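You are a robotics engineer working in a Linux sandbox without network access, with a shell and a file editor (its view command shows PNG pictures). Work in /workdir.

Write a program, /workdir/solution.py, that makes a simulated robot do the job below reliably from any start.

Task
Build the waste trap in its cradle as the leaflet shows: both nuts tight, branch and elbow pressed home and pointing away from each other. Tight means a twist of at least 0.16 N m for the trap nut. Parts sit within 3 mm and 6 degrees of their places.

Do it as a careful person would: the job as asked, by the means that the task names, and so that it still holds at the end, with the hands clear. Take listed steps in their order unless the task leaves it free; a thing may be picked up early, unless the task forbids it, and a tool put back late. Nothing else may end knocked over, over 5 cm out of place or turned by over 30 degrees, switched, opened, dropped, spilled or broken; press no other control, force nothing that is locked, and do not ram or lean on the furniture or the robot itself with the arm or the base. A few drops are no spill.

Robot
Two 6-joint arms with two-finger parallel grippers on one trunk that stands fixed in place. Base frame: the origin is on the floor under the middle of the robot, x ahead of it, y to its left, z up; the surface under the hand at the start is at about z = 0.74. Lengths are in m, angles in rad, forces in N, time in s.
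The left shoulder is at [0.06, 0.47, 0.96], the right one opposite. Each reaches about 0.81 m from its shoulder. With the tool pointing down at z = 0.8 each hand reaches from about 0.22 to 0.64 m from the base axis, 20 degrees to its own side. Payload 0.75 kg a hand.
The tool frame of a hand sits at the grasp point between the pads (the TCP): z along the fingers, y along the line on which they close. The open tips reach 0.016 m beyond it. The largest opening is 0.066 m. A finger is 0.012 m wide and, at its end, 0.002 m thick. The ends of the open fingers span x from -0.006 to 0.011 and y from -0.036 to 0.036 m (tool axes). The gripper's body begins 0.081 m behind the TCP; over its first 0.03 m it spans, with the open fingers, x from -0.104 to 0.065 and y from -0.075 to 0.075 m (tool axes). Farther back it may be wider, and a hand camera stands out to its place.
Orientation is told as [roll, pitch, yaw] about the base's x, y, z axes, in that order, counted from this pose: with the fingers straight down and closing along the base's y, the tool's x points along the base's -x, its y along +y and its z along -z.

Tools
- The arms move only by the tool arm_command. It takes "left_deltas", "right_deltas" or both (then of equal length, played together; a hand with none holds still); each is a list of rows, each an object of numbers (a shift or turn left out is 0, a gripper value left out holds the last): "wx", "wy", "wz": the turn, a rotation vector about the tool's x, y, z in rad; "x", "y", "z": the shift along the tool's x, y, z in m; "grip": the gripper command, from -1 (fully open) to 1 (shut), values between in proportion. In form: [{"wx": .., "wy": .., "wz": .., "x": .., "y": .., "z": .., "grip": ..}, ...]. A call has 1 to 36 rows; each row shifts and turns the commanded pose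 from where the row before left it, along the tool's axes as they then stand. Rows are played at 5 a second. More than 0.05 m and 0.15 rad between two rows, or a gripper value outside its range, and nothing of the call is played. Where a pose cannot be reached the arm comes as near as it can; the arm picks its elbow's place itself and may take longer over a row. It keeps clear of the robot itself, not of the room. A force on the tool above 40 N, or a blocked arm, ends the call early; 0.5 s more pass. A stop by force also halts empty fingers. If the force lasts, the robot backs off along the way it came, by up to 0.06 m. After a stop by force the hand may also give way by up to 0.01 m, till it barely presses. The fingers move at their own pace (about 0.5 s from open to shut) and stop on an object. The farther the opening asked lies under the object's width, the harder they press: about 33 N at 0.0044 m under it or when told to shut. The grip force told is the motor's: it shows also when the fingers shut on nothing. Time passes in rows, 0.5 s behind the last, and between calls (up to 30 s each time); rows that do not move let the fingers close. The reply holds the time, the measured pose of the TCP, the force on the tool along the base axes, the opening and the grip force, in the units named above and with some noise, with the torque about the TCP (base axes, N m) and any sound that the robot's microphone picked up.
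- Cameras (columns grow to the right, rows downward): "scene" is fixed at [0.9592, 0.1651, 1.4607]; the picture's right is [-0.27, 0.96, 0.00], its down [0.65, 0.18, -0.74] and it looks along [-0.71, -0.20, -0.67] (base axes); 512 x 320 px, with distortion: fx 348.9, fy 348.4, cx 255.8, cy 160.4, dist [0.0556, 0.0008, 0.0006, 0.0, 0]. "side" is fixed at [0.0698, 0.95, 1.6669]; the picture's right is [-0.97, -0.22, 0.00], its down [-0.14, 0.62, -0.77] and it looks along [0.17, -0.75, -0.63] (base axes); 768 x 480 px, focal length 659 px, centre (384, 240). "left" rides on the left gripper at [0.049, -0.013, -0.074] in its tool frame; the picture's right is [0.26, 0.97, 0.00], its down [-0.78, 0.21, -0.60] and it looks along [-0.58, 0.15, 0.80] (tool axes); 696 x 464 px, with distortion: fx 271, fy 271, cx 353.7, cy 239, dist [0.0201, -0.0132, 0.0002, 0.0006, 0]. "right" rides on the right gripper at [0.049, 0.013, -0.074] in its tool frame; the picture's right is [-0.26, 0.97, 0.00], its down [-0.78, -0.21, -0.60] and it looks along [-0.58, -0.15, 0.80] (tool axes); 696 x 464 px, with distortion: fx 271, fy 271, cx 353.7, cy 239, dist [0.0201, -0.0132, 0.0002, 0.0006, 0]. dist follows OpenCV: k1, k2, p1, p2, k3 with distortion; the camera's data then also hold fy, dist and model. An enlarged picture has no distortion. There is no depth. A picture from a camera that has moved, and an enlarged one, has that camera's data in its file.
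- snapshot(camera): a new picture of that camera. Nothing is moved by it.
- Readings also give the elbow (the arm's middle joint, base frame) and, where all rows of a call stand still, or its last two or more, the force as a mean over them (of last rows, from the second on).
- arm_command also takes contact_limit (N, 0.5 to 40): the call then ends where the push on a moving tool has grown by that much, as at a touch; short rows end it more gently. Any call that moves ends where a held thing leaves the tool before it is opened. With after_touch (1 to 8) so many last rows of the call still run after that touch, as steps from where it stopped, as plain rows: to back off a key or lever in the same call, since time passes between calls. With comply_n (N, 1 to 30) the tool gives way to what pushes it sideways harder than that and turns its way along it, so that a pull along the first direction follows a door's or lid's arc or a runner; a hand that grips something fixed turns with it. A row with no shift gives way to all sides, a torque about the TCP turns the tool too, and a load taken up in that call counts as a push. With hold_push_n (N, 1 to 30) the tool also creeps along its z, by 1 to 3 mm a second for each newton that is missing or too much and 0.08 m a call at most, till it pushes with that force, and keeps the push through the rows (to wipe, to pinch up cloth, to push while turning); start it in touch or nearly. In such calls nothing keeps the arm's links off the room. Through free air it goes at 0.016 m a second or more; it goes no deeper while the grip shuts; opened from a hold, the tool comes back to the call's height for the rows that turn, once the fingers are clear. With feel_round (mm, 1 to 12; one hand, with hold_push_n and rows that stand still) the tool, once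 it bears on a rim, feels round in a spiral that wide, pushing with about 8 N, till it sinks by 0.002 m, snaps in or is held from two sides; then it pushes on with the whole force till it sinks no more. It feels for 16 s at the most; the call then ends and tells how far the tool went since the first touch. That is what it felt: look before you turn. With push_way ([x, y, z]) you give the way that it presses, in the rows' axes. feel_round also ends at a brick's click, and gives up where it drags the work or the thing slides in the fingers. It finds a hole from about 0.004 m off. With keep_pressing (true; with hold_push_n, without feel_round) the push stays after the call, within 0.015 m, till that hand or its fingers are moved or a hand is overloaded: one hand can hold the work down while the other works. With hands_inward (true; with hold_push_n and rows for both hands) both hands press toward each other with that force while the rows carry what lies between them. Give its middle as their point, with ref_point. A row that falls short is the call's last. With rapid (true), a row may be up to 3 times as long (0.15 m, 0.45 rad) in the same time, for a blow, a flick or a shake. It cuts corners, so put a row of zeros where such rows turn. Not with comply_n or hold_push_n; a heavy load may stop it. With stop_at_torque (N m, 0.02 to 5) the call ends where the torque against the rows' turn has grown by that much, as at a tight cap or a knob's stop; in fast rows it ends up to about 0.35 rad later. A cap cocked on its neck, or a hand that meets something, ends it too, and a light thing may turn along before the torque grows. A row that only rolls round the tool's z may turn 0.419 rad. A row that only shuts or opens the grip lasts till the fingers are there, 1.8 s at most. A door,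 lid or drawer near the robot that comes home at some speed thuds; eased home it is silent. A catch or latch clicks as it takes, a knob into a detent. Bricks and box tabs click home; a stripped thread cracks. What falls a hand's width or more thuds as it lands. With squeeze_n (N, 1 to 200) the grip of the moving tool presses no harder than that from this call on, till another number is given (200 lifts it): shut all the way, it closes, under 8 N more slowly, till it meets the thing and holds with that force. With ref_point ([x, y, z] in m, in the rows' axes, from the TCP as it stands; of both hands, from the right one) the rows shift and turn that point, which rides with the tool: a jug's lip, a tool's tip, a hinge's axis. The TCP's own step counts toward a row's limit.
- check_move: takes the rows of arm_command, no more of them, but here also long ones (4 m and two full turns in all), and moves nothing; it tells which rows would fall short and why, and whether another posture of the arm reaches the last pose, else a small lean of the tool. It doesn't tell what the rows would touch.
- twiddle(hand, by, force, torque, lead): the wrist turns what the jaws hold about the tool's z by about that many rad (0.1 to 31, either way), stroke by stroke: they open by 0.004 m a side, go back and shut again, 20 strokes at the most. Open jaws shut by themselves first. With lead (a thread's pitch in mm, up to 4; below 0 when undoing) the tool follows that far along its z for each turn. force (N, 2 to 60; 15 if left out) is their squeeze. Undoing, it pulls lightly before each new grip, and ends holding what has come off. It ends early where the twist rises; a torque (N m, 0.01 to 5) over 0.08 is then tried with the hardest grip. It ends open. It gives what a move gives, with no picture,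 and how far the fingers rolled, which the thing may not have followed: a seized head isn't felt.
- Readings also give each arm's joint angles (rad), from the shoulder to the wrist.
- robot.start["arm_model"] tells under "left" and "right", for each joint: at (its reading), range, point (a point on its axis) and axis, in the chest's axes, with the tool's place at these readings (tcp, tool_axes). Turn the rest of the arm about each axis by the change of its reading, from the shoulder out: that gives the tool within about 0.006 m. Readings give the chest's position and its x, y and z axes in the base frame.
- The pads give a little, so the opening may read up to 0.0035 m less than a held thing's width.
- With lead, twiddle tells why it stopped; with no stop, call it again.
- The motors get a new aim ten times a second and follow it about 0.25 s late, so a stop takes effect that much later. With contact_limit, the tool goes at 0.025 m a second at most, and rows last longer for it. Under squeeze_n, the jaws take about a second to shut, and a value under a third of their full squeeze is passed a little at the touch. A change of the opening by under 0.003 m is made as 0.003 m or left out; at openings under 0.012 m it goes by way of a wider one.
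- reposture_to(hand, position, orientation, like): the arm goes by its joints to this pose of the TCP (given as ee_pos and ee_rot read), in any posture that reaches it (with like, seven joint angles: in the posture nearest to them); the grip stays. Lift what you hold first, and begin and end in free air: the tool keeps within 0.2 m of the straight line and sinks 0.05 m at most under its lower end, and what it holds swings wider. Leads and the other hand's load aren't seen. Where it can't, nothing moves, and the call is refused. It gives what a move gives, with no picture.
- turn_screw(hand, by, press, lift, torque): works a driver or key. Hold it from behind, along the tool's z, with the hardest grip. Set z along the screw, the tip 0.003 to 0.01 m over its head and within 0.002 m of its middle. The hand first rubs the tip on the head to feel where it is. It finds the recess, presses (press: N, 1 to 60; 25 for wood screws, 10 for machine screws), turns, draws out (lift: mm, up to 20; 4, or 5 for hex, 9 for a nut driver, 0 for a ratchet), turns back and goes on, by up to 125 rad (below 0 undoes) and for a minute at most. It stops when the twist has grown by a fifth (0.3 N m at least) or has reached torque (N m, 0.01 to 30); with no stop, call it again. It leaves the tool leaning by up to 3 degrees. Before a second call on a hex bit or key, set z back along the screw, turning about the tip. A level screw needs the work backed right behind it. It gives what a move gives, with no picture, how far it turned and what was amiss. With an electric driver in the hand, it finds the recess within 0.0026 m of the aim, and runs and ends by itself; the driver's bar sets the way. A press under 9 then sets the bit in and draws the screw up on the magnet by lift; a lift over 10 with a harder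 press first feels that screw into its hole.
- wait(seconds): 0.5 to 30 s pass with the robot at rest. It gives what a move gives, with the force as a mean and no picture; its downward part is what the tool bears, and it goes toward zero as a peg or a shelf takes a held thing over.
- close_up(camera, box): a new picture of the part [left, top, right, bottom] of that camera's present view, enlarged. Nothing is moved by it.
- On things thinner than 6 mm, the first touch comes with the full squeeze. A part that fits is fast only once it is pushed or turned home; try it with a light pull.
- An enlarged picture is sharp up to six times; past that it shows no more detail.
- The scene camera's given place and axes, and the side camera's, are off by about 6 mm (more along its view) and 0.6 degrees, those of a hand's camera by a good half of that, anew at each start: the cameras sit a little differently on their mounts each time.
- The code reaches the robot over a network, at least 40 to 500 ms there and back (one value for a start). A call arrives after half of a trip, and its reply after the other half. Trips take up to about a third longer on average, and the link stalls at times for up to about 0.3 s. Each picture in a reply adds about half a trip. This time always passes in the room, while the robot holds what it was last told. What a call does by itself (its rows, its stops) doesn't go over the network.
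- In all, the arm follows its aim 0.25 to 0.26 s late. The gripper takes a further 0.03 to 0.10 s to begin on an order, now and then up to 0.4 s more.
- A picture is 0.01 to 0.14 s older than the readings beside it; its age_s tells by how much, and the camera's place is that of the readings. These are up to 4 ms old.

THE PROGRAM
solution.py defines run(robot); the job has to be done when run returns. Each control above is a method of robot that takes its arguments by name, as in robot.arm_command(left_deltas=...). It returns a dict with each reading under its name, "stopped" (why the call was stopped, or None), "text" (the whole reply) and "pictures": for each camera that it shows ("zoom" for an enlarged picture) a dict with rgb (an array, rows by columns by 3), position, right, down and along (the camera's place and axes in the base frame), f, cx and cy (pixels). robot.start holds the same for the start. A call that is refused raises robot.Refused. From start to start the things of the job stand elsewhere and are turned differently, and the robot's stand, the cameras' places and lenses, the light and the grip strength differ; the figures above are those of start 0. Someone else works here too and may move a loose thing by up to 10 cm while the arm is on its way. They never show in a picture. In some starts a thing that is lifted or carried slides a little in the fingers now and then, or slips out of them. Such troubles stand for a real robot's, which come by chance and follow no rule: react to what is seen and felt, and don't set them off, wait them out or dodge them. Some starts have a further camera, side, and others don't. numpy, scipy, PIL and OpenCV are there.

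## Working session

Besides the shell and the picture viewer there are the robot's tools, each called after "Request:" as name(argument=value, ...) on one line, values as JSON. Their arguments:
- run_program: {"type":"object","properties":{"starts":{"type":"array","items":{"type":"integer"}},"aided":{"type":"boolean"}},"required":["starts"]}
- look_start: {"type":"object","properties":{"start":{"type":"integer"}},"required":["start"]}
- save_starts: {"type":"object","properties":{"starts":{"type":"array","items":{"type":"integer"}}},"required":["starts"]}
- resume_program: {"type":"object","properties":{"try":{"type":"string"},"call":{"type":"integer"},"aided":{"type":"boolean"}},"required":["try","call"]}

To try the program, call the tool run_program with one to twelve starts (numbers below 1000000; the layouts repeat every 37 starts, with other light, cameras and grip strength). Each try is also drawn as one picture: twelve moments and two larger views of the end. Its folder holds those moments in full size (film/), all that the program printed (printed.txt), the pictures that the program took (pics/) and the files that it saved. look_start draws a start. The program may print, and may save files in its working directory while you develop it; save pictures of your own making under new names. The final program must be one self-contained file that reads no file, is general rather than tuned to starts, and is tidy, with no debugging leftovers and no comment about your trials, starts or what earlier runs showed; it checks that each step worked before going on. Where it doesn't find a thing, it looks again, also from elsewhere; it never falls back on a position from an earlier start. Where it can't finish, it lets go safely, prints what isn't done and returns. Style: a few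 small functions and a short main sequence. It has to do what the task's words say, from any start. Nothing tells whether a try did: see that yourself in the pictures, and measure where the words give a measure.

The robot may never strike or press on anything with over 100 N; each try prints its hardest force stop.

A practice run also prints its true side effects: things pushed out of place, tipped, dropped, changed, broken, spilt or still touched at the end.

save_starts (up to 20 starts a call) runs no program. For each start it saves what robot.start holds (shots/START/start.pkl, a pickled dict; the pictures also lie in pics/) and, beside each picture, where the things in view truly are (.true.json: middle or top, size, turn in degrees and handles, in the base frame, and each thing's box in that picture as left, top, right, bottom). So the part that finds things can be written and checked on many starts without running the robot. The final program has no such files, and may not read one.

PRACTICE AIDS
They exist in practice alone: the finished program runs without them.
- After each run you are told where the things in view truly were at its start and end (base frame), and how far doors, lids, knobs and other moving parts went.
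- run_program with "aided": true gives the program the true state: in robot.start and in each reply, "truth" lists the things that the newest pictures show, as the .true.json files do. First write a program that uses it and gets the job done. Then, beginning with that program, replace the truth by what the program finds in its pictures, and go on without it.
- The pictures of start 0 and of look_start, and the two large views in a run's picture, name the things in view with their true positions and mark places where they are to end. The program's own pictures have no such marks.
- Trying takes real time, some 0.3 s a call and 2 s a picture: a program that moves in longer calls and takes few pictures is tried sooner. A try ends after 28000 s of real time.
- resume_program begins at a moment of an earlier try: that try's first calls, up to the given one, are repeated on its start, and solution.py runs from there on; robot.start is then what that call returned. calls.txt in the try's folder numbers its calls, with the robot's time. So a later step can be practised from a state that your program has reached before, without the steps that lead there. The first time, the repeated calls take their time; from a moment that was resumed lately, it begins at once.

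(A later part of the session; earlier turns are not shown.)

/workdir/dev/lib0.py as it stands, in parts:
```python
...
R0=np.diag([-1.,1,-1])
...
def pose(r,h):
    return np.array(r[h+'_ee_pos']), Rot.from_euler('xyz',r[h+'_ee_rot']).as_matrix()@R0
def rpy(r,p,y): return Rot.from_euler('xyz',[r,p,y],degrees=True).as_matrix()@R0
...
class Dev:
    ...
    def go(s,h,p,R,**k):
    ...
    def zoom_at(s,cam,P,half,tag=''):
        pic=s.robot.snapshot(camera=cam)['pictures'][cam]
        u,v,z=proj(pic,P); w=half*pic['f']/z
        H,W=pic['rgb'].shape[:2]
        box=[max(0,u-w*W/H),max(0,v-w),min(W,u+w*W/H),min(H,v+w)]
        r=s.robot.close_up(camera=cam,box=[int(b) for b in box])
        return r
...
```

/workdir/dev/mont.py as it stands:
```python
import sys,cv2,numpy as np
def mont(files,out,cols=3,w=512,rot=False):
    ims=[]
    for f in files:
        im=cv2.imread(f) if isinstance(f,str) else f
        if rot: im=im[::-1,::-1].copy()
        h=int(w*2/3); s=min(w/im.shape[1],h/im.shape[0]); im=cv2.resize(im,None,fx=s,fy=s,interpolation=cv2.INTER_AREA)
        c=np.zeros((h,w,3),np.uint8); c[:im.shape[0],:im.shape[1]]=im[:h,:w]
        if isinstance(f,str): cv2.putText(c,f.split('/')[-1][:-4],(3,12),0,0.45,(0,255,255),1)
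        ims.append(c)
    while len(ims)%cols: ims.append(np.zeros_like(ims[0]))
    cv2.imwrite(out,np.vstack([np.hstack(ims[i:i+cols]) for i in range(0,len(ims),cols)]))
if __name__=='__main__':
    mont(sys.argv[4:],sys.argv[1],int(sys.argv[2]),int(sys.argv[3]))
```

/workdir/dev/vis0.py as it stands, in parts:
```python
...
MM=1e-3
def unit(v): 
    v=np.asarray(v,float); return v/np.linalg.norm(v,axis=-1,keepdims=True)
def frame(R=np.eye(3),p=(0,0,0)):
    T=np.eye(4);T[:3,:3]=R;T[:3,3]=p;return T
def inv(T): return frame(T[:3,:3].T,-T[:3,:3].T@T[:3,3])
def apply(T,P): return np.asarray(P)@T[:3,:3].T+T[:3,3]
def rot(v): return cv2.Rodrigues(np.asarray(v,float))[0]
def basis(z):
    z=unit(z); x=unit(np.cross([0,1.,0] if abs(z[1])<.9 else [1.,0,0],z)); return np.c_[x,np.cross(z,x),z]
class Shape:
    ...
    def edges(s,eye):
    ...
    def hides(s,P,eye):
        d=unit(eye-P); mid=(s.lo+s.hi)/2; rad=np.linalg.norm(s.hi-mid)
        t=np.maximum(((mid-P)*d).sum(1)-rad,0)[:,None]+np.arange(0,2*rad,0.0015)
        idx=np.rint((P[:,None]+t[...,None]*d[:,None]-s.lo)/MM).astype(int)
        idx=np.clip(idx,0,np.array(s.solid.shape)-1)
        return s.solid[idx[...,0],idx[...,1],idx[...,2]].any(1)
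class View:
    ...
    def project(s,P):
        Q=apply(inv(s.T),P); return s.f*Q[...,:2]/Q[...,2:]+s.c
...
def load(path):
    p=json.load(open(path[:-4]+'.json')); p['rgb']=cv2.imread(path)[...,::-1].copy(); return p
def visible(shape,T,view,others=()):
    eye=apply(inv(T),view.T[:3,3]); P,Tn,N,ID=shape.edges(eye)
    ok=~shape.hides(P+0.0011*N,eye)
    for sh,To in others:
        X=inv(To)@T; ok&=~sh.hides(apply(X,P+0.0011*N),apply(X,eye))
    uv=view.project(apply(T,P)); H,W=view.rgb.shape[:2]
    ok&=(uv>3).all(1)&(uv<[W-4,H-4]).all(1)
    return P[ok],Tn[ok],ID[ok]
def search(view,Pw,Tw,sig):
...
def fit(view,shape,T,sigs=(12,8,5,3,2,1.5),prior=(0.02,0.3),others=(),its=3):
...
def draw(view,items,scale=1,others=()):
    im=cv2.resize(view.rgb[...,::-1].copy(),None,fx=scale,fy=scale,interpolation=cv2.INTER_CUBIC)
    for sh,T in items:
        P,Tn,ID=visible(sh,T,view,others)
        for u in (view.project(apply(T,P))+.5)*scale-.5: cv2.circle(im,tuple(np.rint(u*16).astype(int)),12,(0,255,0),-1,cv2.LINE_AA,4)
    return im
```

```bash
cd /workdir
cat dev/lib0.py > solution.py; cat >> solution.py <<'E'
def run(robot):
    D=Dev(robot); f=open('log.txt','w')
    def to(h,p,R):
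        try:
            D.r=robot.reposture_to(hand=h,position=[float(x) for x in p],orientation=[float(x) for x in Rot.from_matrix(R@R0.T).as_euler('xyz')],like=D.r[h+'_joint angles']); return True
        except robot.Refused as e:
            print(h,p,e,file=f); return False
    def look(h,P,dist,tilt,yaw,half):
        R=rpy(0,-tilt,yaw); cam=np.array([0.049,0.013 if h=='right' else -0.013,-0.074])
        d=np.array([-np.sin(0.33),0,np.cos(0.33)])
        p=np.array(P)-R@(cam+dist*d)
        if to(h,p,R): D.zoom_at(h,P,half)
    to('left',[0.27,0.35,1.07],rpy(0,0,0))
    for t,y in((10,20),(20,0),(40,45),(30,80)): look('right',[0.4,0,0.85],0.22,t,y,0.075)
    for t,y in((0,0),(20,20)): look('right',[0.488,-0.234,0.769],0.2,t,y,0.04)
    to('right',[0.3,-0.35,1.05],rpy(0,0,0))
    for t,y in((-10,0),(10,-60),(30,-90),(-15,-60),(10,-130)): look('left',[0.224,0.03,0.777],0.24,t,y,0.055)
    for t,y in((0,0),(25,-50)): look('left',[0.29,0.15,0.771],0.22,t,y,0.035)
    for t,y in((0,0),(35,-45)): look('left',[0.421,0.192,0.83],0.22,t,y,0.07)
    to('left',[0.35,0.2,1.05],rpy(0,0,0))
    D.zoom_at('scene',[0.35,0.2,1.12],0.13); D.zoom_at('side',[0.35,0.2,1.12],0.13)
    to('left',[0.35,0.2,1.05],rpy(0,-40,0))
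    D.zoom_at('scene',[0.3,0.2,1.1],0.13); D.zoom_at('side',[0.3,0.2,1.1],0.13)
    f.close()
E
```

```text
(no output)
```

Request:
run_program(starts=[0], aided=true)

```text
start 0: the program ran to its end; ended at 36 s after 57 calls; force stops 0; side effects: none; picture: runs/010_start0/film.png
truly, at the start (base frame, m): long pipe middle [0.421, 0.192, 0.81], turned -56.0 degrees; sealing washer middle [0.29, 0.15, 0.771], turned -90.0 degrees; short pipe middle [0.231, -0.214, 0.794], turned 109.0 degrees; sealing washer middle [0.29, -0.15, 0.771], turned -90.0 degrees; trap nut middle [0.261, 0.258, 0.769], turned 30.0 degrees; appliance branch middle [0.224, 0.03, 0.777], turned 43.0 degrees; trap nut middle [0.488, -0.234, 0.769], turned -174.0 degrees; outlet elbow middle [0.327, -0.232, 0.782], turned 158.0 degrees; trap bend middle [0.4, 0.0, 0.811], turned -90.0 degrees; waste trap board middle [0.36, 0.0, 0.782], turned -90.0 degrees; leaflet middle [0.686, -0.085, 0.873], turned -96.0 degrees
truly, at the end (base frame, m): long pipe middle [0.421, 0.192, 0.81], turned -56.0 degrees; sealing washer middle [0.29, 0.15, 0.771], turned -90.0 degrees; short pipe middle [0.231, -0.214, 0.794], turned 109.0 degrees; sealing washer middle [0.29, -0.15, 0.771], turned -90.0 degrees; trap nut middle [0.261, 0.258, 0.769], turned 30.0 degrees; appliance branch middle [0.224, 0.03, 0.777], turned 43.0 degrees; trap nut middle [0.488, -0.234, 0.769], turned -174.0 degrees; outlet elbow middle [0.327, -0.232, 0.782], turned 158.0 degrees; trap bend middle [0.4, 0.0, 0.811], turned -90.0 degrees; waste trap board middle [0.36, 0.0, 0.782], turned -90.0 degrees
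```

```bash
cd /workdir; R=$(ls -d runs/* | tail -1); echo $R; cat $R/log.txt; python3 dev/mont.py pics/a.png 4 400 $R/pics/*zoom.png
```

```text
runs/010_start0
```

View /workdir/pics/a.png

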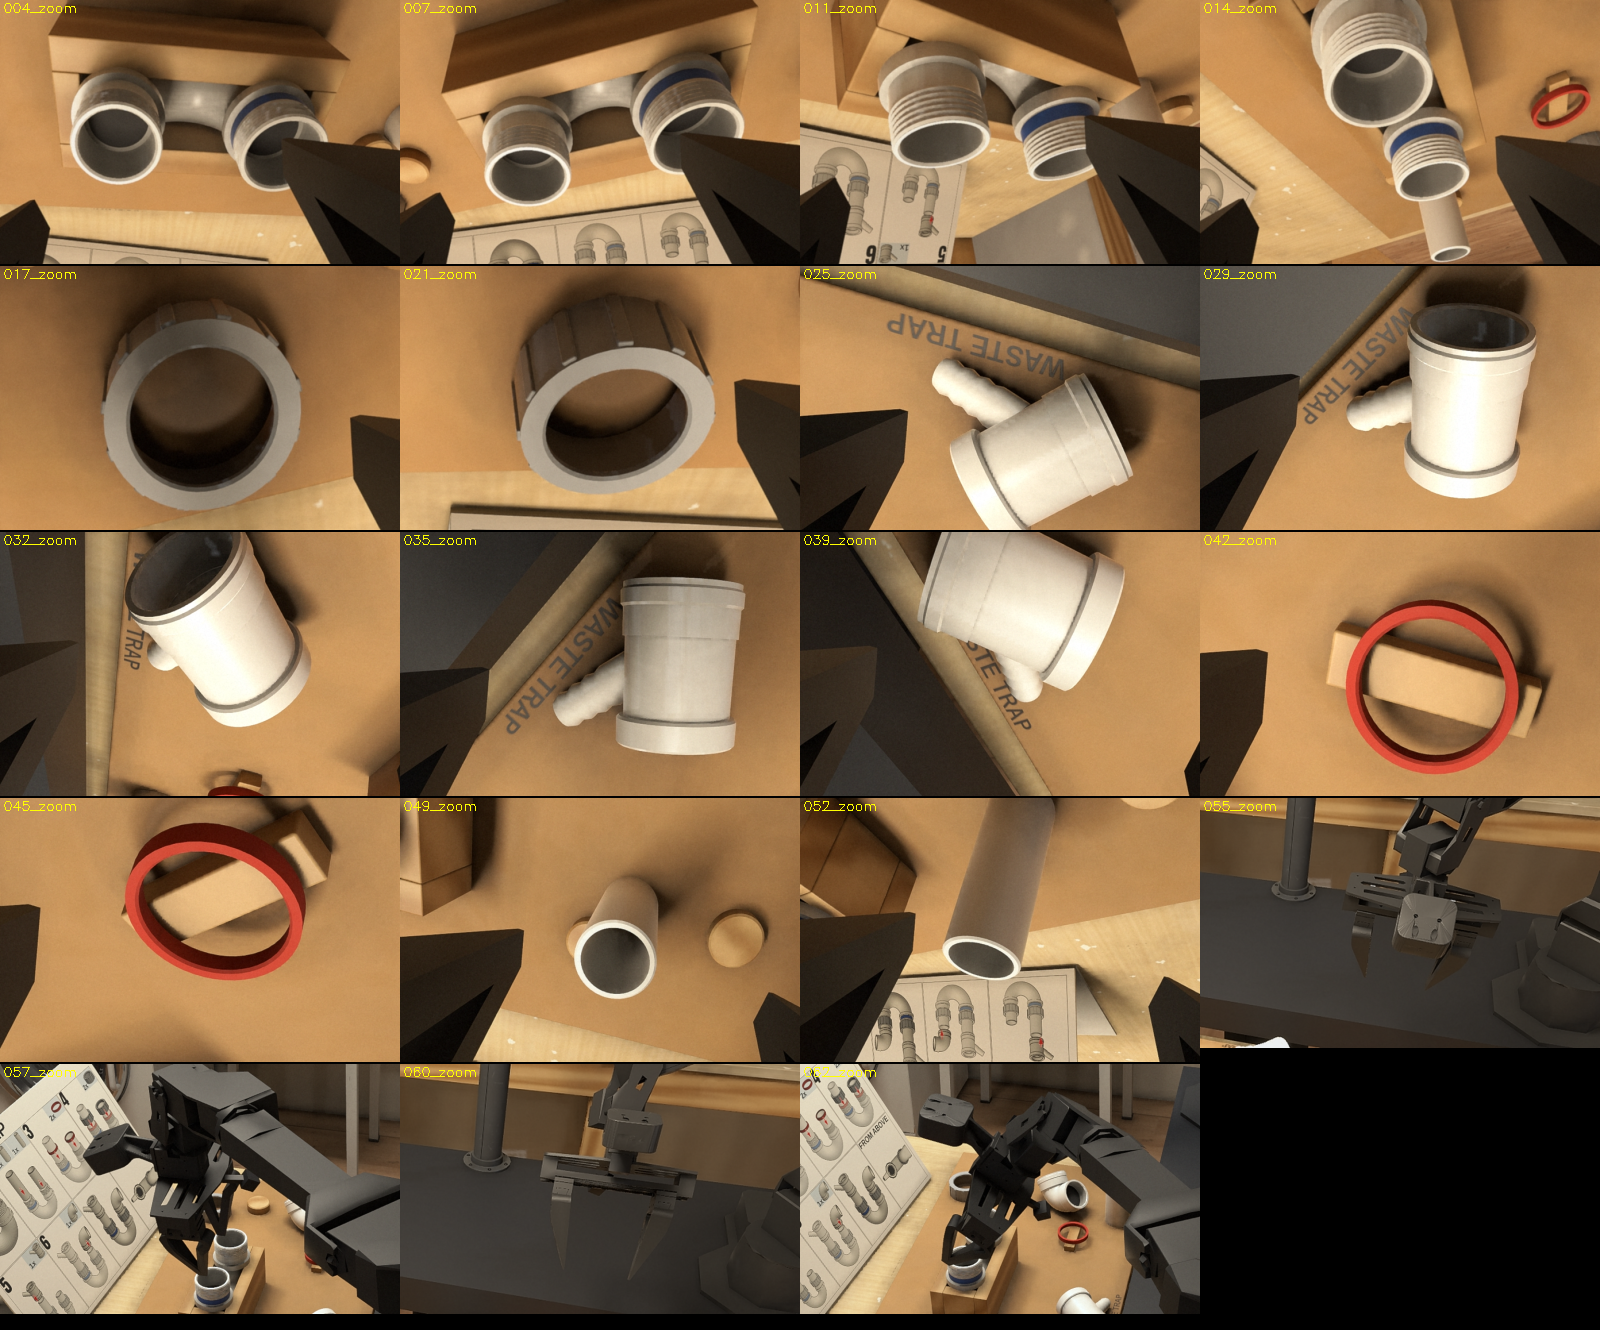

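```bash
cd /workdir; cat > dev/shp0.py <<'E'
from vis0 import *
Z=(0,0,1);O=(0,0,0)
def pipe(L): return [([(17,0),(19.3,0),(20,1),(20,L-1),(19.3,L),(17,L)],O,Z,True)]
WASHER=[([(20.3,0),(23.8,0),(23.8,7),(20.3,7)],O,Z,True)]
NUT=[([(24,0),(27,0),(27,23),(21.3,23),(20.5,22),(20.5,20),(24,20)],O,Z,True)]
MOUTH=[(20.5,-25),(17,-25),(17,-38),(27,-38),(27,-31),(23.3,-31),(23.3,0),(20.5,0)]
BEND=[(MOUTH,(0,y,0),Z,True) for y in(45,-45)]
SOCK=[(20.3,0),(22.5,0),(22.5,2.5),(24,2.5),(24,7),(23,7),(23,22)]
BRANCH=[(SOCK+[(22.3,22),(22.3,54),(26,54),(26,64),(20,64),(17,60),(17,22),(20.3,22)],O,Z,True),
        ([(0,20),(10,20),(7.5,63),(0,63)],(0,0,20),(np.cos(.52),0,np.sin(.52)),True)]
def arc(h0,Rb,r,n=12):
    return [([(0,-2.8),(r,-2.8),(r,2.8),(0,2.8)],(Rb*(1-np.cos(t)),0,h0+Rb*np.sin(t)),(np.sin(t),0,np.cos(t)),False) for t in (np.arange(n)+.5)/n*np.pi/2]
ELBOW=[(SOCK[:-1]+[(23,20),(20.3,20)],O,Z,True),([(20,0),(23,0),(23,17),(20,17)],(27,0,47),(1,0,0),True)]+arc(20,27,22)
E
cat > dev/glob0.py <<'E'
from vis0 import *
def fib(n):
    i=np.arange(n)+.5; z=1-2*i/n; t=np.pi*(1+5**.5)*i; r=np.sqrt(1-z*z); return np.c_[r*np.cos(t),r*np.sin(t),z]
def gsearch(view,shape,mid_w,span=0.025,top=12,nd=110,nr=24):
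    mid=(shape.lo+shape.hi)/2; eye=view.T[:3,3]; dist=np.linalg.norm(mid_w-eye); ppm=view.f/(apply(inv(view.T),mid_w)[2])
    k=ppm*0.0015  # px per cell
    Zc=view.Z[...,0]+1j*view.Z[...,1]; Zn=Zc/(np.abs(Zc)+0.015**2)
    Zs=cv2.GaussianBlur(np.dstack([Zn.real,Zn.imag]).astype(np.float32),(0,0),k)
    Zs=cv2.resize(Zs,None,fx=1/k,fy=1/k,interpolation=cv2.INTER_LINEAR); m=int(span/0.0015); pad=m+60
    Zs=np.pad(Zs,((pad,pad),(pad,pad),(0,0)))
    out=[]; Bw=basis(eye-mid_w)
    for d in fib(nd):
        e=mid+d*dist; P,Tn,N,_=shape.edges(e); ok=~shape.hides(P+0.0011*N,e); P,Tn=P[ok][::2],Tn[ok][::2]
        for a in np.arange(nr)*2*np.pi/nr:
            R=Bw@rot([0,0,a])@basis(d).T; T=frame(R,mid_w-R@mid)
            Pw=apply(T,P); uv=view.project(Pw); t=view.project(Pw+1e-4*Tn@R.T)-uv; L=np.linalg.norm(t,axis=1); t/=L[:,None]; L/=L.max()
            ij=np.rint((uv+.5)/k-.5).astype(int)+pad; lo=ij.min(0); hi=ij.max(0)+1
            K=np.zeros((hi[1]-lo[1],hi[0]-lo[0],2),np.float32)
            np.add.at(K,(ij[:,1]-lo[1],ij[:,0]-lo[0]),-L[:,None]*np.c_[t[:,0]**2-t[:,1]**2,2*t[:,0]*t[:,1]])
            S=cv2.matchTemplate(Zs[lo[1]-m:hi[1]+m,lo[0]-m:hi[0]+m],K,cv2.TM_CCORR)
            _,v,_,loc=cv2.minMaxLoc(S); sh=(np.array(loc)-m)*0.0015
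            out.append((v/L.sum()**.7,frame(p=view.T[:3,:2]@sh)@T))
    out.sort(key=lambda o:-o[0])
    res=[fit(view,shape,T,prior=(0.01,0.3)) for _,T in out[:top]]
    res.sort(key=lambda r:-r[1]); return res
E
cat > dev/fitshape.py <<'E'
import sys,time,pickle,os; sys.path.insert(0,'dev')
from shp0 import *; from glob0 import *; from mont import mont
np.set_printoptions(precision=2,suppress=True,linewidth=200)
f=lambda r,*n:[f'runs/{r:03d}_start0/pics/{i:03d}_zoom.png' for i in n]
SET=dict(branch=(BRANCH,[0.224,0.03,0.777],f(10,25,29,32,35)+f(6,8,10,50)),
 elbow=(ELBOW,[0.327,-0.232,0.782],f(8,4,8,11,17)+f(6,14,37)),
 nut=(NUT,[0.488,-0.234,0.769],f(10,17,21)+f(8,21,24)+f(6,40,34)),
 washer=(WASHER,[0.29,0.15,0.771],f(10,42,45)+f(6,53,24,26)),
 pipe=(pipe(105),[0.421,0.192,0.81],f(10,49,52)),
 bend=(BEND,[0.4,0,0.844],f(10,4,7,11,14)+f(6,45,18,22)+f(3,4,5)))
name=sys.argv[1]; la,c,files=SET[name]; sh=Shape(la); c=np.array(c)
V=[View(load(x)) for x in files]; fn=f'dev/pose_{name}.pkl'; mid=(sh.lo+sh.hi)/2
if os.path.exists(fn): Ts=pickle.load(open(fn,'rb'))
else:
    Ts=[]
    for v in V:
        t=time.time()
        if name in('branch','elbow'): r=gsearch(v,sh,c)
        else:
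            r=[fit(v,sh,frame(p=c-mid+v.T[:3,:2]@[dx,dy]),prior=(0.01,0.05),sigs=(16,10,5,3,2),its=2) for dx in np.arange(-2,3)*.006 for dy in np.arange(-2,3)*.006]; r.sort(key=lambda r:-r[1])
        Ts.append(r[0][0]); print(round(time.time()-t,1),[round(x[1],2) for x in r[:6]])
Ts=[fit(v,sh,T,sigs=(5,3,2))[0] for v,T in zip(V,Ts)]; pickle.dump(Ts,open(fn,'wb'))
rows=[];ids={}
for vi,(v,T) in enumerate(zip(V,Ts)):
    P,Tn,ID=visible(sh,T,v); Pw=apply(T,P); uv,n,d,w=search(v,Pw,Tn@T[:3,:3].T,float(sys.argv[2]))
    Q=apply(inv(v.T),Pw); g=np.c_[n,-(n*Q[:,:2]).sum(1)/Q[:,2]]*(v.f/Q[:,2:])@v.T[:3,:3].T
    print(files[vi][5:8],files[vi][-12:-9],'score %.2f'%w.mean(),'dpos',(apply(T,mid)-c)*1000,'z',T[:3,2],'x',T[:3,0])
    for i in range(len(P)):
        li=ID[i]//100; _,o,a,cr=la[li]; a=unit(a); e=P[i]-np.array(o)*MM; e=unit(e-a*(e@a)); key=ID[i] if name!='bend' else ID[i]%100
        if not cr: key=9999
        k=ids.setdefault(key,len(ids)); go=g[i]@T[:3,:3]
        rows.append((vi,k,np.r_[g[i],np.cross(Pw[i]-apply(T,mid),g[i])],go@e,go@a,d[i],w[i]))
A=np.zeros((len(rows),6*len(V)+2*len(ids)));b=np.array([r[5] for r in rows]);w0=np.array([r[6] for r in rows])
for i,r in enumerate(rows): A[i,6*r[0]:6*r[0]+6]=r[2]; A[i,6*len(V)+2*r[1]]=r[3]; A[i,6*len(V)+2*r[1]+1]=r[4]
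w=w0
for it in range(8):
    x=np.linalg.solve((A.T*w)@A+np.diag([1e-3]*6*len(V)+[1/0.0005**2]*2*len(ids)),(A.T*w)@b); w=w0/(1+((b-A@x)/1.0)**2)
for key,k in sorted(ids.items()):
    m=np.array([r[1]==k for r in rows]); pr=la[key//100][0][key%50] if key!=9999 else 0
    print(key,pr,'n',m.sum(),'w %.2f'%w[m].mean(),'dr,dh',x[6*len(V)+2*k:][:2]*1000)
mont([draw(v,[(sh,T)]) for v,T in zip(V,Ts)][:6],'pics/a.png',3,560)
E
python3 dev/fitshape.py branch 4
```

```text
6.0 [np.float64(0.49), np.float64(0.47), np.float64(0.47), np.float64(0.45), np.float64(0.42), np.float64(0.4)]
4.4 [np.float64(0.49), np.float64(0.48), np.float64(0.48), np.float64(0.46), np.float64(0.45), np.float64(0.45)]
4.3 [np.float64(0.54), np.float64(0.52), np.float64(0.49), np.float64(0.45), np.float64(0.44), np.float64(0.43)]
4.8 [np.float64(0.45), np.float64(0.44), np.float64(0.42), np.float64(0.37), np.float64(0.36), np.float64(0.36)]
4.6 [np.float64(0.5), np.float64(0.49), np.float64(0.49), np.float64(0.48), np.float64(0.47), np.float64(0.47)]
4.4 [np.float64(0.54), np.float64(0.48), np.float64(0.48), np.float64(0.48), np.float64(0.45), np.float64(0.35)]
4.4 [np.float64(0.47), np.float64(0.45), np.float64(0.45), np.float64(0.45), np.float64(0.43), np.float64(0.43)]
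010 025 score 0.69 dpos [ 9.77 10.88  1.13] z [ 0.67 -0.75 -0.01] x [-0.73 -0.66  0.17]
010 029 score 0.73 dpos [8.96 5.71 1.09] z [ 0.64 -0.77  0.  ] x [-0.75 -0.63  0.2 ]
010 032 score 0.76 dpos [ -7.69   2.57 -11.07] z [ 0.64 -0.77 -0.02] x [-0.76 -0.62 -0.17]
010 035 score 0.66 dpos [14.67 11.42  9.28] z [ 0.66 -0.75  0.04] x [-0.63 -0.53  0.57]
006 008 score 0.74 dpos [ 13.19   6.49 -11.95] z [ 0.67 -0.74 -0.01] x [-0.11 -0.09 -0.99]
006 010 score 0.78 dpos [ 9.38  7.4  22.93] z [ 0.68 -0.74  0.01] x [-0.72 -0.66 -0.22]
006 050 score 0.66 dpos [15.67 13.4  14.52] z [ 0.67 -0.75 -0.02] x [-0.35 -0.33  0.88]
0 (20.3, 0) n 292 w 0.55 dr,dh [ 0.05 -0.31]
1 (22.5, 0) n 374 w 0.51 dr,dh [ 0.05 -0.14]
3 (24, 2.5) n 342 w 0.43 dr,dh [ 0.03 -0.09]
4 (24, 7) n 292 w 0.14 dr,dh [0.18 0.81]
6 (23, 22) n 250 w 0.19 dr,dh [ 0.13 -0.75]
9 (26, 54) n 324 w 0.48 dr,dh [-0.11 -0.7 ]
10 (26, 64) n 317 w 0.64 dr,dh [-0.04  0.01]
11 (20, 64) n 62 w 0.70 dr,dh [-0.18  0.14]
12 (17, 60) n 31 w 0.15 dr,dh [-0.12  0.06]
13 (17, 22) n 24 w 0.28 dr,dh [ 0.39 -0.53]
51 (22.5, 0) n 11 w 0.36 dr,dh [-0.06  0.  ]
53 (24, 2.5) n 28 w 0.48 dr,dh [ 0.25 -0.  ]
55 (23, 7) n 94 w 0.40 dr,dh [ 0.41 -0.  ]
57 (22.3, 22) n 177 w 0.54 dr,dh [ 0.45 -0.  ]
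59 (26, 54) n 64 w 0.70 dr,dh [-0.01 -0.  ]
102 (7.5, 63) n 113 w 0.20 dr,dh [-0.01 -0.21]
151 (10, 20) n 190 w 0.28 dr,dh [-0.09 -0.  ]
```

View /workdir/pics/a.png

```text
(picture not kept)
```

```bash
cd /workdir
cat > dev/spig.py <<'E'
import sys,pickle; sys.path.insert(0,'dev')
from shp0 import *; from glob0 import *; from mont import mont
from scipy.optimize import minimize
f=lambda r,*n:[f'runs/{r:03d}_start0/pics/{i:03d}_zoom.png' for i in n]
files=f(10,25,29,32,35)+f(6,8,10,50); V=[View(load(x)) for x in files]; Ts=pickle.load(open('dev/pose_branch.pkl','rb'))
def setroll(T,roll):
    z=T[:3,2]; x=unit(np.cross(z,[0,0,1.])); x=x*np.sign(-x[0]); up=np.cross(z,x); up*=np.sign(up[2])
    x=np.cos(roll)*x+np.sin(roll)*up; return frame(np.c_[x,np.cross(z,x),z],T[:3,3])
Ts=[setroll(T,-0.38) for T in Ts]
masks=[]
for v in V:
    L=np.log(cv2.GaussianBlur(v.rgb.astype(np.float32),(0,0),1)+5); s=L[...,2]-L[...,0]; b=np.median(s)
    masks.append(np.clip((s-b-0.2)/0.15,-1,1)*(v.rgb.mean(2)>70)-(v.rgb.mean(2)<=70)*1.)
def sil(v,T,o,a,r0,r1,L0,L1):
    B=basis(a); t=np.linspace(0,6.28,40); e=np.c_[np.cos(t),np.sin(t),0*t]@B.T
    P=np.vstack([o+B[:,2]*L0+r0*e,o+B[:,2]*L1+r1*e])*MM
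    m=np.zeros(v.rgb.shape[:2],np.uint8); cv2.fillConvexPoly(m,cv2.convexHull(np.rint(v.project(apply(T,P))*16).astype(np.int32)),255,cv2.LINE_AA,4); return m/255.
body=[np.maximum(sil(v,T,np.zeros(3),(0,0,1),24,23,0,64),sil(v,T,np.zeros(3),(0,0,1),26.5,26.5,53,64)) for v,T in zip(V,Ts)]
def cost(x):
    h,ang,L,r0,r1=x[:5]; c=0
    for v,T,m,b,ro in zip(V,Ts,masks,body,x[5:]):
        c-=(sil(v,T@frame(rot([0,0,np.radians(ro)])),np.array([0,0,h]),(np.cos(np.radians(ang)),0,np.sin(np.radians(ang))),r0,r1,20,L)*(1-b)*m).sum()-3*ro*ro
    return c
x=np.r_[20,33,63,10,7.5,np.zeros(7)]; best=cost(x)
for step in (2,1,.5,.25):
    for it in range(6):
        for d in list(np.eye(12))+[np.r_[1,-1,0.,np.zeros(9)],np.r_[1,-1,-.5,np.zeros(9)]]:
            for s in(step,-step):
                c=cost(x+s*d)
                if c<best: best=c;x=x+s*d
print(x.round(2))
pickle.dump([T@frame(rot([0,0,np.radians(ro)])) for T,ro in zip(Ts,x[5:])],open('dev/pose_branch.pkl','wb'))
E
python3 dev/spig.py; python3 dev/fitshape.py elbow 4 | grep -v '^[0-9.]* \[np'
```

```text
[24.25 31.   62.38  8.5   6.5  -3.25 -2.5  -1.25 -1.75 -3.75 -4.   -4.75]
008 004 score 0.64 dpos [-11.5   16.53 -22.99] z [-0.35  0.28 -0.89] x [ 0.87 -0.26 -0.42]
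008 008 score 0.62 dpos [ -0.32  27.27 -21.42] z [ 0.86 -0.06 -0.51] x [-0.5   0.12 -0.86]
008 011 score 0.75 dpos [-1.21  1.87 22.8 ] z [-0.43  0.58 -0.69] x [-0.72  0.25  0.65]
008 017 score 0.65 dpos [ 2.37  1.61 24.03] z [-0.58  0.43 -0.69] x [-0.66  0.25  0.71]
006 014 score 0.83 dpos [ 8.51 12.36 35.68] z [-0.5   0.51 -0.7 ] x [-0.67  0.29  0.68]
006 037 score 0.72 dpos [-19.17  10.62  -6.8 ] z [ 0.79 -0.37 -0.49] x [-0.46  0.18 -0.87]
0 (20.3, 0) n 378 w 0.32 dr,dh [ 0.12 -0.17]
1 (22.5, 0) n 420 w 0.33 dr,dh [ 0.15 -0.23]
3 (24, 2.5) n 391 w 0.39 dr,dh [ 0.05 -0.16]
4 (24, 7) n 224 w 0.34 dr,dh [-0.04  0.09]
6 (23, 20) n 187 w 0.32 dr,dh [ 0.43 -0.46]
51 (22.5, 0) n 12 w 0.16 dr,dh [0.3 0. ]
53 (24, 2.5) n 24 w 0.41 dr,dh [-0.14 -0.  ]
55 (23, 7) n 55 w 0.32 dr,dh [0.29 0.  ]
101 (23, 0) n 126 w 0.34 dr,dh [ 0.36 -1.16]
102 (23, 17) n 278 w 0.48 dr,dh [-0.09 -0.51]
103 (20, 17) n 186 w 0.45 dr,dh [ 0.27 -0.51]
151 (23, 0) n 62 w 0.21 dr,dh [ 0.01 -0.  ]
9999 0 n 146 w 0.48 dr,dh [-0.02  0.  ]
```

View /workdir/pics/a.png

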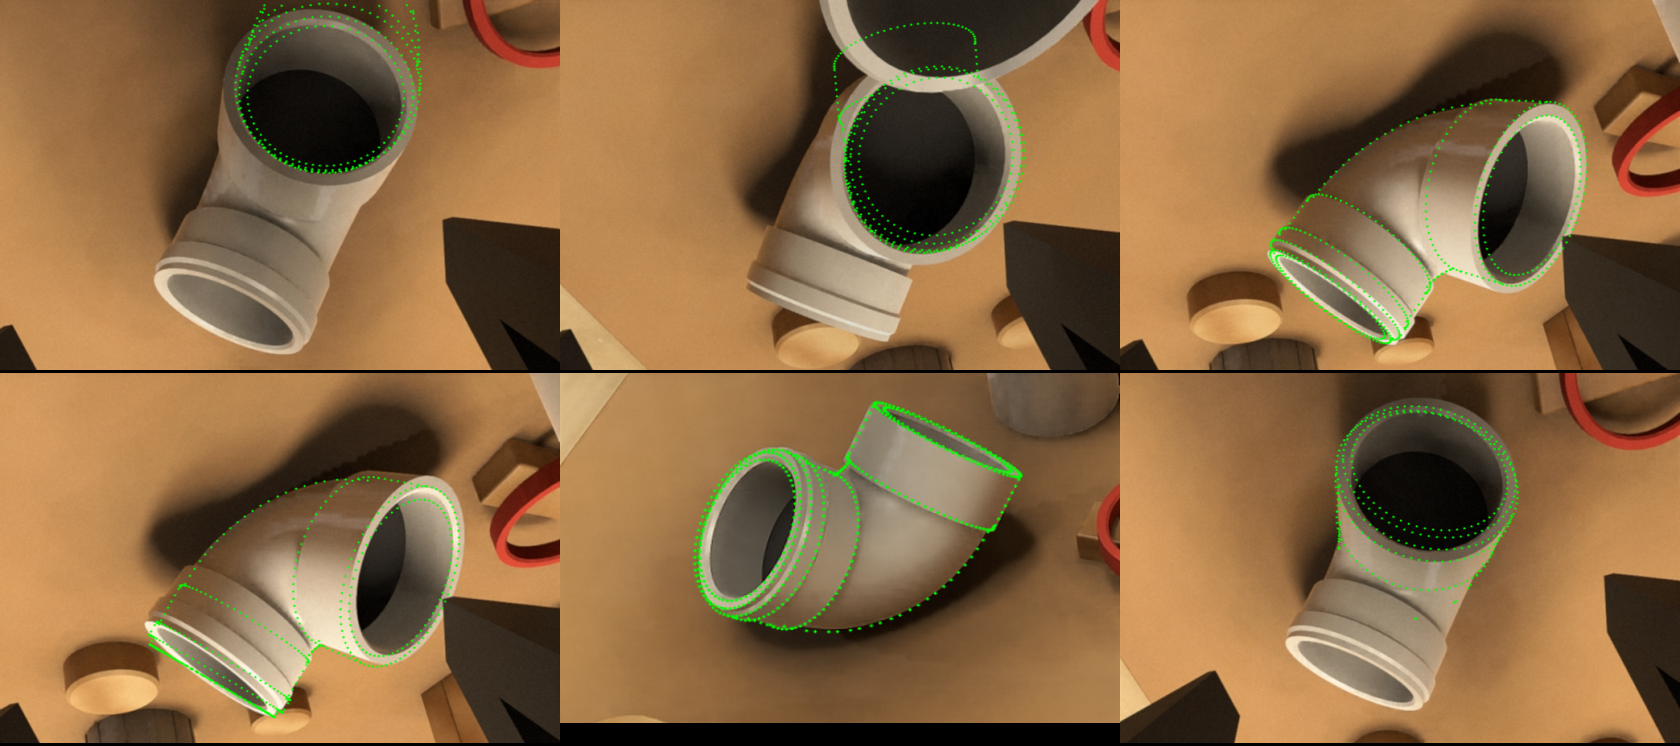

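```bash
cd /workdir; cat > dev/autofit.py <<'E'
import sys,pickle,os; sys.path.insert(0,'dev')
from vis0 import *; from mont import mont
np.set_printoptions(precision=2,suppress=True,linewidth=200)
Z=(0,0,1);O=(0,0,0)
f=lambda r,*n:[f'runs/{r:03d}_start0/pics/{i:03d}_zoom.png' for i in n]
def sock(p): return [(p['ri'],0),(p['r0'],0),(p['r0'],p['h1']),(24,p['h1']),(24,p['h2']),(p['r0'],p['h2']),(p['r0'],p['h3'])]
def branch(p):
    a=np.radians(p['ang'])
    return [(sock(p)+[(p['rb'],p['h3']),(p['rb'],p['hc']),(26,p['hc']),(26,64),(p['rt'],64),(p['rt'],22),(p['ri'],22)],O,Z,True),
        ([(0,20),(8.5,20),(6.5,p['L']),(0,p['L'])],(0,0,p['hs']),(np.cos(a),0,np.sin(a)),True)]
def elbow(p):
    Rb=p['Rb'];h0=p['H']-Rb
    arc=[([(0,-2.8),(p['rb'],-2.8),(p['rb'],2.8),(0,2.8)],(Rb*(1-np.cos(t)),0,h0+Rb*np.sin(t)),(np.sin(t),0,np.cos(t)),False) for t in (np.arange(12)+.5)/12*np.pi/2]
    return [(sock(p)+[(p['ri'],p['h3'])],O,Z,True),([(p['oi'],p['x0']),(p['oo'],p['x0']),(p['oo'],p['x1']),(p['oi'],p['x1'])],(0,0,p['H']),(1,0,0),True)]+arc
def nut(p): return [([(24,0),(p['ro'],0),(p['ro'],23),(p['rc'],23),(p['ri'],p['hc']),(p['ri'],19.5),(24,19.5)],O,Z,True)]
def washer(p): return [([(p['rib'],0),(p['rob'],0),(p['ro'],p['h']),(p['ri'],p['h'])],O,Z,True)]
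def pipe(p): return [([(p['ri'],0),(p['rc'],0),(20,p['c']),(20,105-p['c']),(p['rc'],105),(p['ri'],105)],O,Z,True)]
def bend(p): return [([(p['ri'],-p['d']),(p['rs'],-p['d']),(p['rs'],-p['h2']),(p['rc'],-p['h2']),(p['rc'],-p['h1']),(p['rt'],-p['h1']),(p['rt'],-p['c']),(p['ro'],0),(p['ri'],0)],(0,y,0),Z,True) for y in(45,-45)]
S0=dict(ri=20.5,r0=23,h1=2.5,h2=7.5,h3=21)
SET=dict(branch=(branch,dict(S0,rb=22.5,hc=53.5,rt=20,L=62.4,hs=24.2,ang=31),[0.224,0.03,0.777],f(10,25,29,32,35)+f(6,8,10,50),None),
 elbow=(elbow,dict(S0,h3=20,Rb=26,H=46.5,rb=22,oi=20,oo=23,x0=26,x1=43.5),[0.327,-0.232,0.782],f(8,4,8,11,17)+f(6,14,37),np.c_[[-.63,.255,.73],[-.375,-.927,0],[-.68,.27,-.68]]),
 nut=(nut,dict(ro=27,rc=21.3,ri=20.5,hc=22),[0.488,-0.234,0.769],f(10,17,21)+f(8,21,24)+f(6,40,34),np.eye(3)),
 washer=(washer,dict(rib=20.3,rob=23.8,ro=23.8,ri=20.3,h=7),[0.29,0.15,0.771],f(10,42,45)+f(6,53,26),np.eye(3)),
 pipe=(pipe,dict(ri=17,rc=19.3,c=1),[0.421,0.192,0.81],f(10,49,52)+f(3,4),np.eye(3)),
 bend=(bend,dict(ri=20.5,d=25,rs=17,h2=38,rc=27,h1=31,rt=23.3,c=.1,ro=23.2),[0.4,0,0.844],f(10,4,7,11,14)+f(6,45,18,22)+f(3,4,5),np.eye(3)))
name=sys.argv[1]; fun,p,c,files,Rs=SET[name]; c=np.array(c); sh=Shape(fun(p)); mid=(sh.lo+sh.hi)/2
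V=[View(load(x)) for x in files]
if Rs is None: Ts=pickle.load(open('dev/pose_branch.pkl','rb'))
else:
    if name=='elbow': z=unit([.68,-.27,-.68])*[1,1,1]; z=unit([-.68,.27,-.68]); x=unit([-.63,.255,.73]); x=unit(x-z*(x@z)); Rs=np.c_[x,np.cross(z,x),z]
    Ts=[]
    for v in V:
        r=[fit(v,sh,frame(Rs,c-Rs@mid+v.T[:3,:2]@[dx,dy]),prior=(0.004,0.03),sigs=(16,10,6,4,3),its=2) for dx in np.arange(-2,3)*.005 for dy in np.arange(-2,3)*.005]; r.sort(key=lambda r:-r[1]); Ts.append(r[0][0])
keys=list(p)
from scipy.spatial import cKDTree
for sig in (5,4,4,3,3,2,2):
    sh=Shape(fun(p)); Ts=[fit(v,sh,T,sigs=(sig,))[0] for v,T in zip(V,Ts)]
    alt=[Shape(fun({**p,k:p[k]+0.02}),grid=False) for k in keys]; A=[];b=[];w0=[];sc=[]
    for vi,(v,T) in enumerate(zip(V,Ts)):
        P,Tn,ID=visible(sh,T,v); Pw=apply(T,P); uv,n,d,w=search(v,Pw,Tn@T[:3,:3].T,sig); sc.append(w.mean())
        Q=apply(inv(v.T),Pw); g=np.c_[n,-(n*Q[:,:2]).sum(1)/Q[:,2]]*(v.f/Q[:,2:])@v.T[:3,:3].T
        a=np.zeros((len(P),6*len(V)+len(keys))); a[:,6*vi:6*vi+6]=np.c_[g,np.cross(Pw-apply(T,mid),g)]
        for k,s2 in enumerate(alt):
            P2=s2.edges(apply(inv(T),v.T[:3,3]))[0]; dd,j=cKDTree(P2).query(P); a[:,6*len(V)+k]=np.where(dd<6e-5,((P2[j]-P)@T[:3,:3].T*g).sum(1)/0.02,0)
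        A.append(a);b.append(d);w0.append(w)
    A=np.vstack(A);b=np.concatenate(b);w=w0=np.concatenate(w0)
    for it in range(6):
        x=np.linalg.solve((A.T*w)@A+np.diag([1e-3]*6*len(V)+[8.]*len(keys)),(A.T*w)@b); w=w0/(1+((b-A@x)/(sig/2))**2)
    p={k:p[k]+d for k,d in zip(keys,x[6*len(V):])}
print(name,{k:round(float(v),2) for k,v in p.items()},np.array(sc))
print('  dpos',[tuple(((apply(T,mid)-c)*1000).round().astype(int).tolist()) for T in Ts])
pickle.dump(Ts,open(f'dev/pose2_{name}.pkl','wb'))
for i,(v,T) in enumerate(zip(V,Ts)): cv2.imwrite(f'pics/fit_{name}{i}.png',draw(v,[(sh,T)]))
E
for n in branch elbow nut; do python3 dev/autofit.py $n; done & for n in washer pipe bend; do python3 dev/autofit.py $n; done; wait; python3 dev/mont.py pics/a.png 3 560 pics/fit_{elbow0,elbow3,nut1,washer1,pipe1,bend0,bend2,bend5,branch1}.png
```

```text
washer {'rib': 20.5, 'rob': 23.82, 'ro': 23.89, 'ri': 20.15, 'h': 5.94} [0.89 0.83 0.9  0.92]
  dpos [(8, 11, -5), (1, 3, -8), (4, 7, -6), (-2, 7, 11)]
branch {'ri': 21.48, 'r0': 24.08, 'h1': 2.25, 'h2': 8.12, 'h3': 20.27, 'rb': 23.16, 'hc': 53.21, 'rt': 19.87, 'L': 63.96, 'hs': 22.7, 'ang': 30.75} [0.73 0.78 0.74 0.76 0.72 0.75 0.74]
  dpos [(11, 12, -9), (11, 6, -9), (-6, 3, -15), (14, 10, -7), (5, -9, -6), (-1, 6, 11), (11, 8, -9)]
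pipe {'ri': 16.58, 'rc': 19.92, 'c': 0.9} [0.91 0.92 0.92]
  dpos [(5, 13, -5), (-4, -2, -12), (9, -15, -15)]
elbow {'ri': 22.69, 'r0': 22.87, 'h1': 2.99, 'h2': 8.06, 'h3': 19.71, 'Rb': 27.1, 'H': 48.55, 'rb': 22.02, 'oi': 20.94, 'oo': 23.75, 'x0': 23.26, 'x1': 41.01} [0.35 0.34 0.31 0.33 0.56 0.39]
  dpos [(6, -2, 0), (0, 10, -3), (-2, 7, 16), (-1, 6, 17), (9, 17, 37), (7, -3, -4)]
nut {'ro': 27.23, 'rc': 20.93, 'ri': 19.91, 'hc': 21.78} [0.82 0.81 0.81 0.36 0.79 0.79]
  dpos [(0, -2, 8), (-3, 1, 6), (-4, -2, 5), (9, 11, 5), (0, 0, 8), (6, 15, 20)]
bend {'ri': 21.01, 'd': 28.86, 'rs': 19.52, 'h2': 37.94, 'rc': 27.12, 'h1': 30.11, 'rt': 23.6, 'c': 0.02, 'ro': 23.47} [0.76 0.81 0.77 0.76 0.73 0.82 0.81 0.82 0.81]
  dpos [(3, -2, 4), (3, 0, 7), (-2, 2, 2), (-4, -2, -1), (2, -1, 4), (-4, 7, 5), (-3, 7, 6), (6, -7, -8), (-5, 7, 4)]
```

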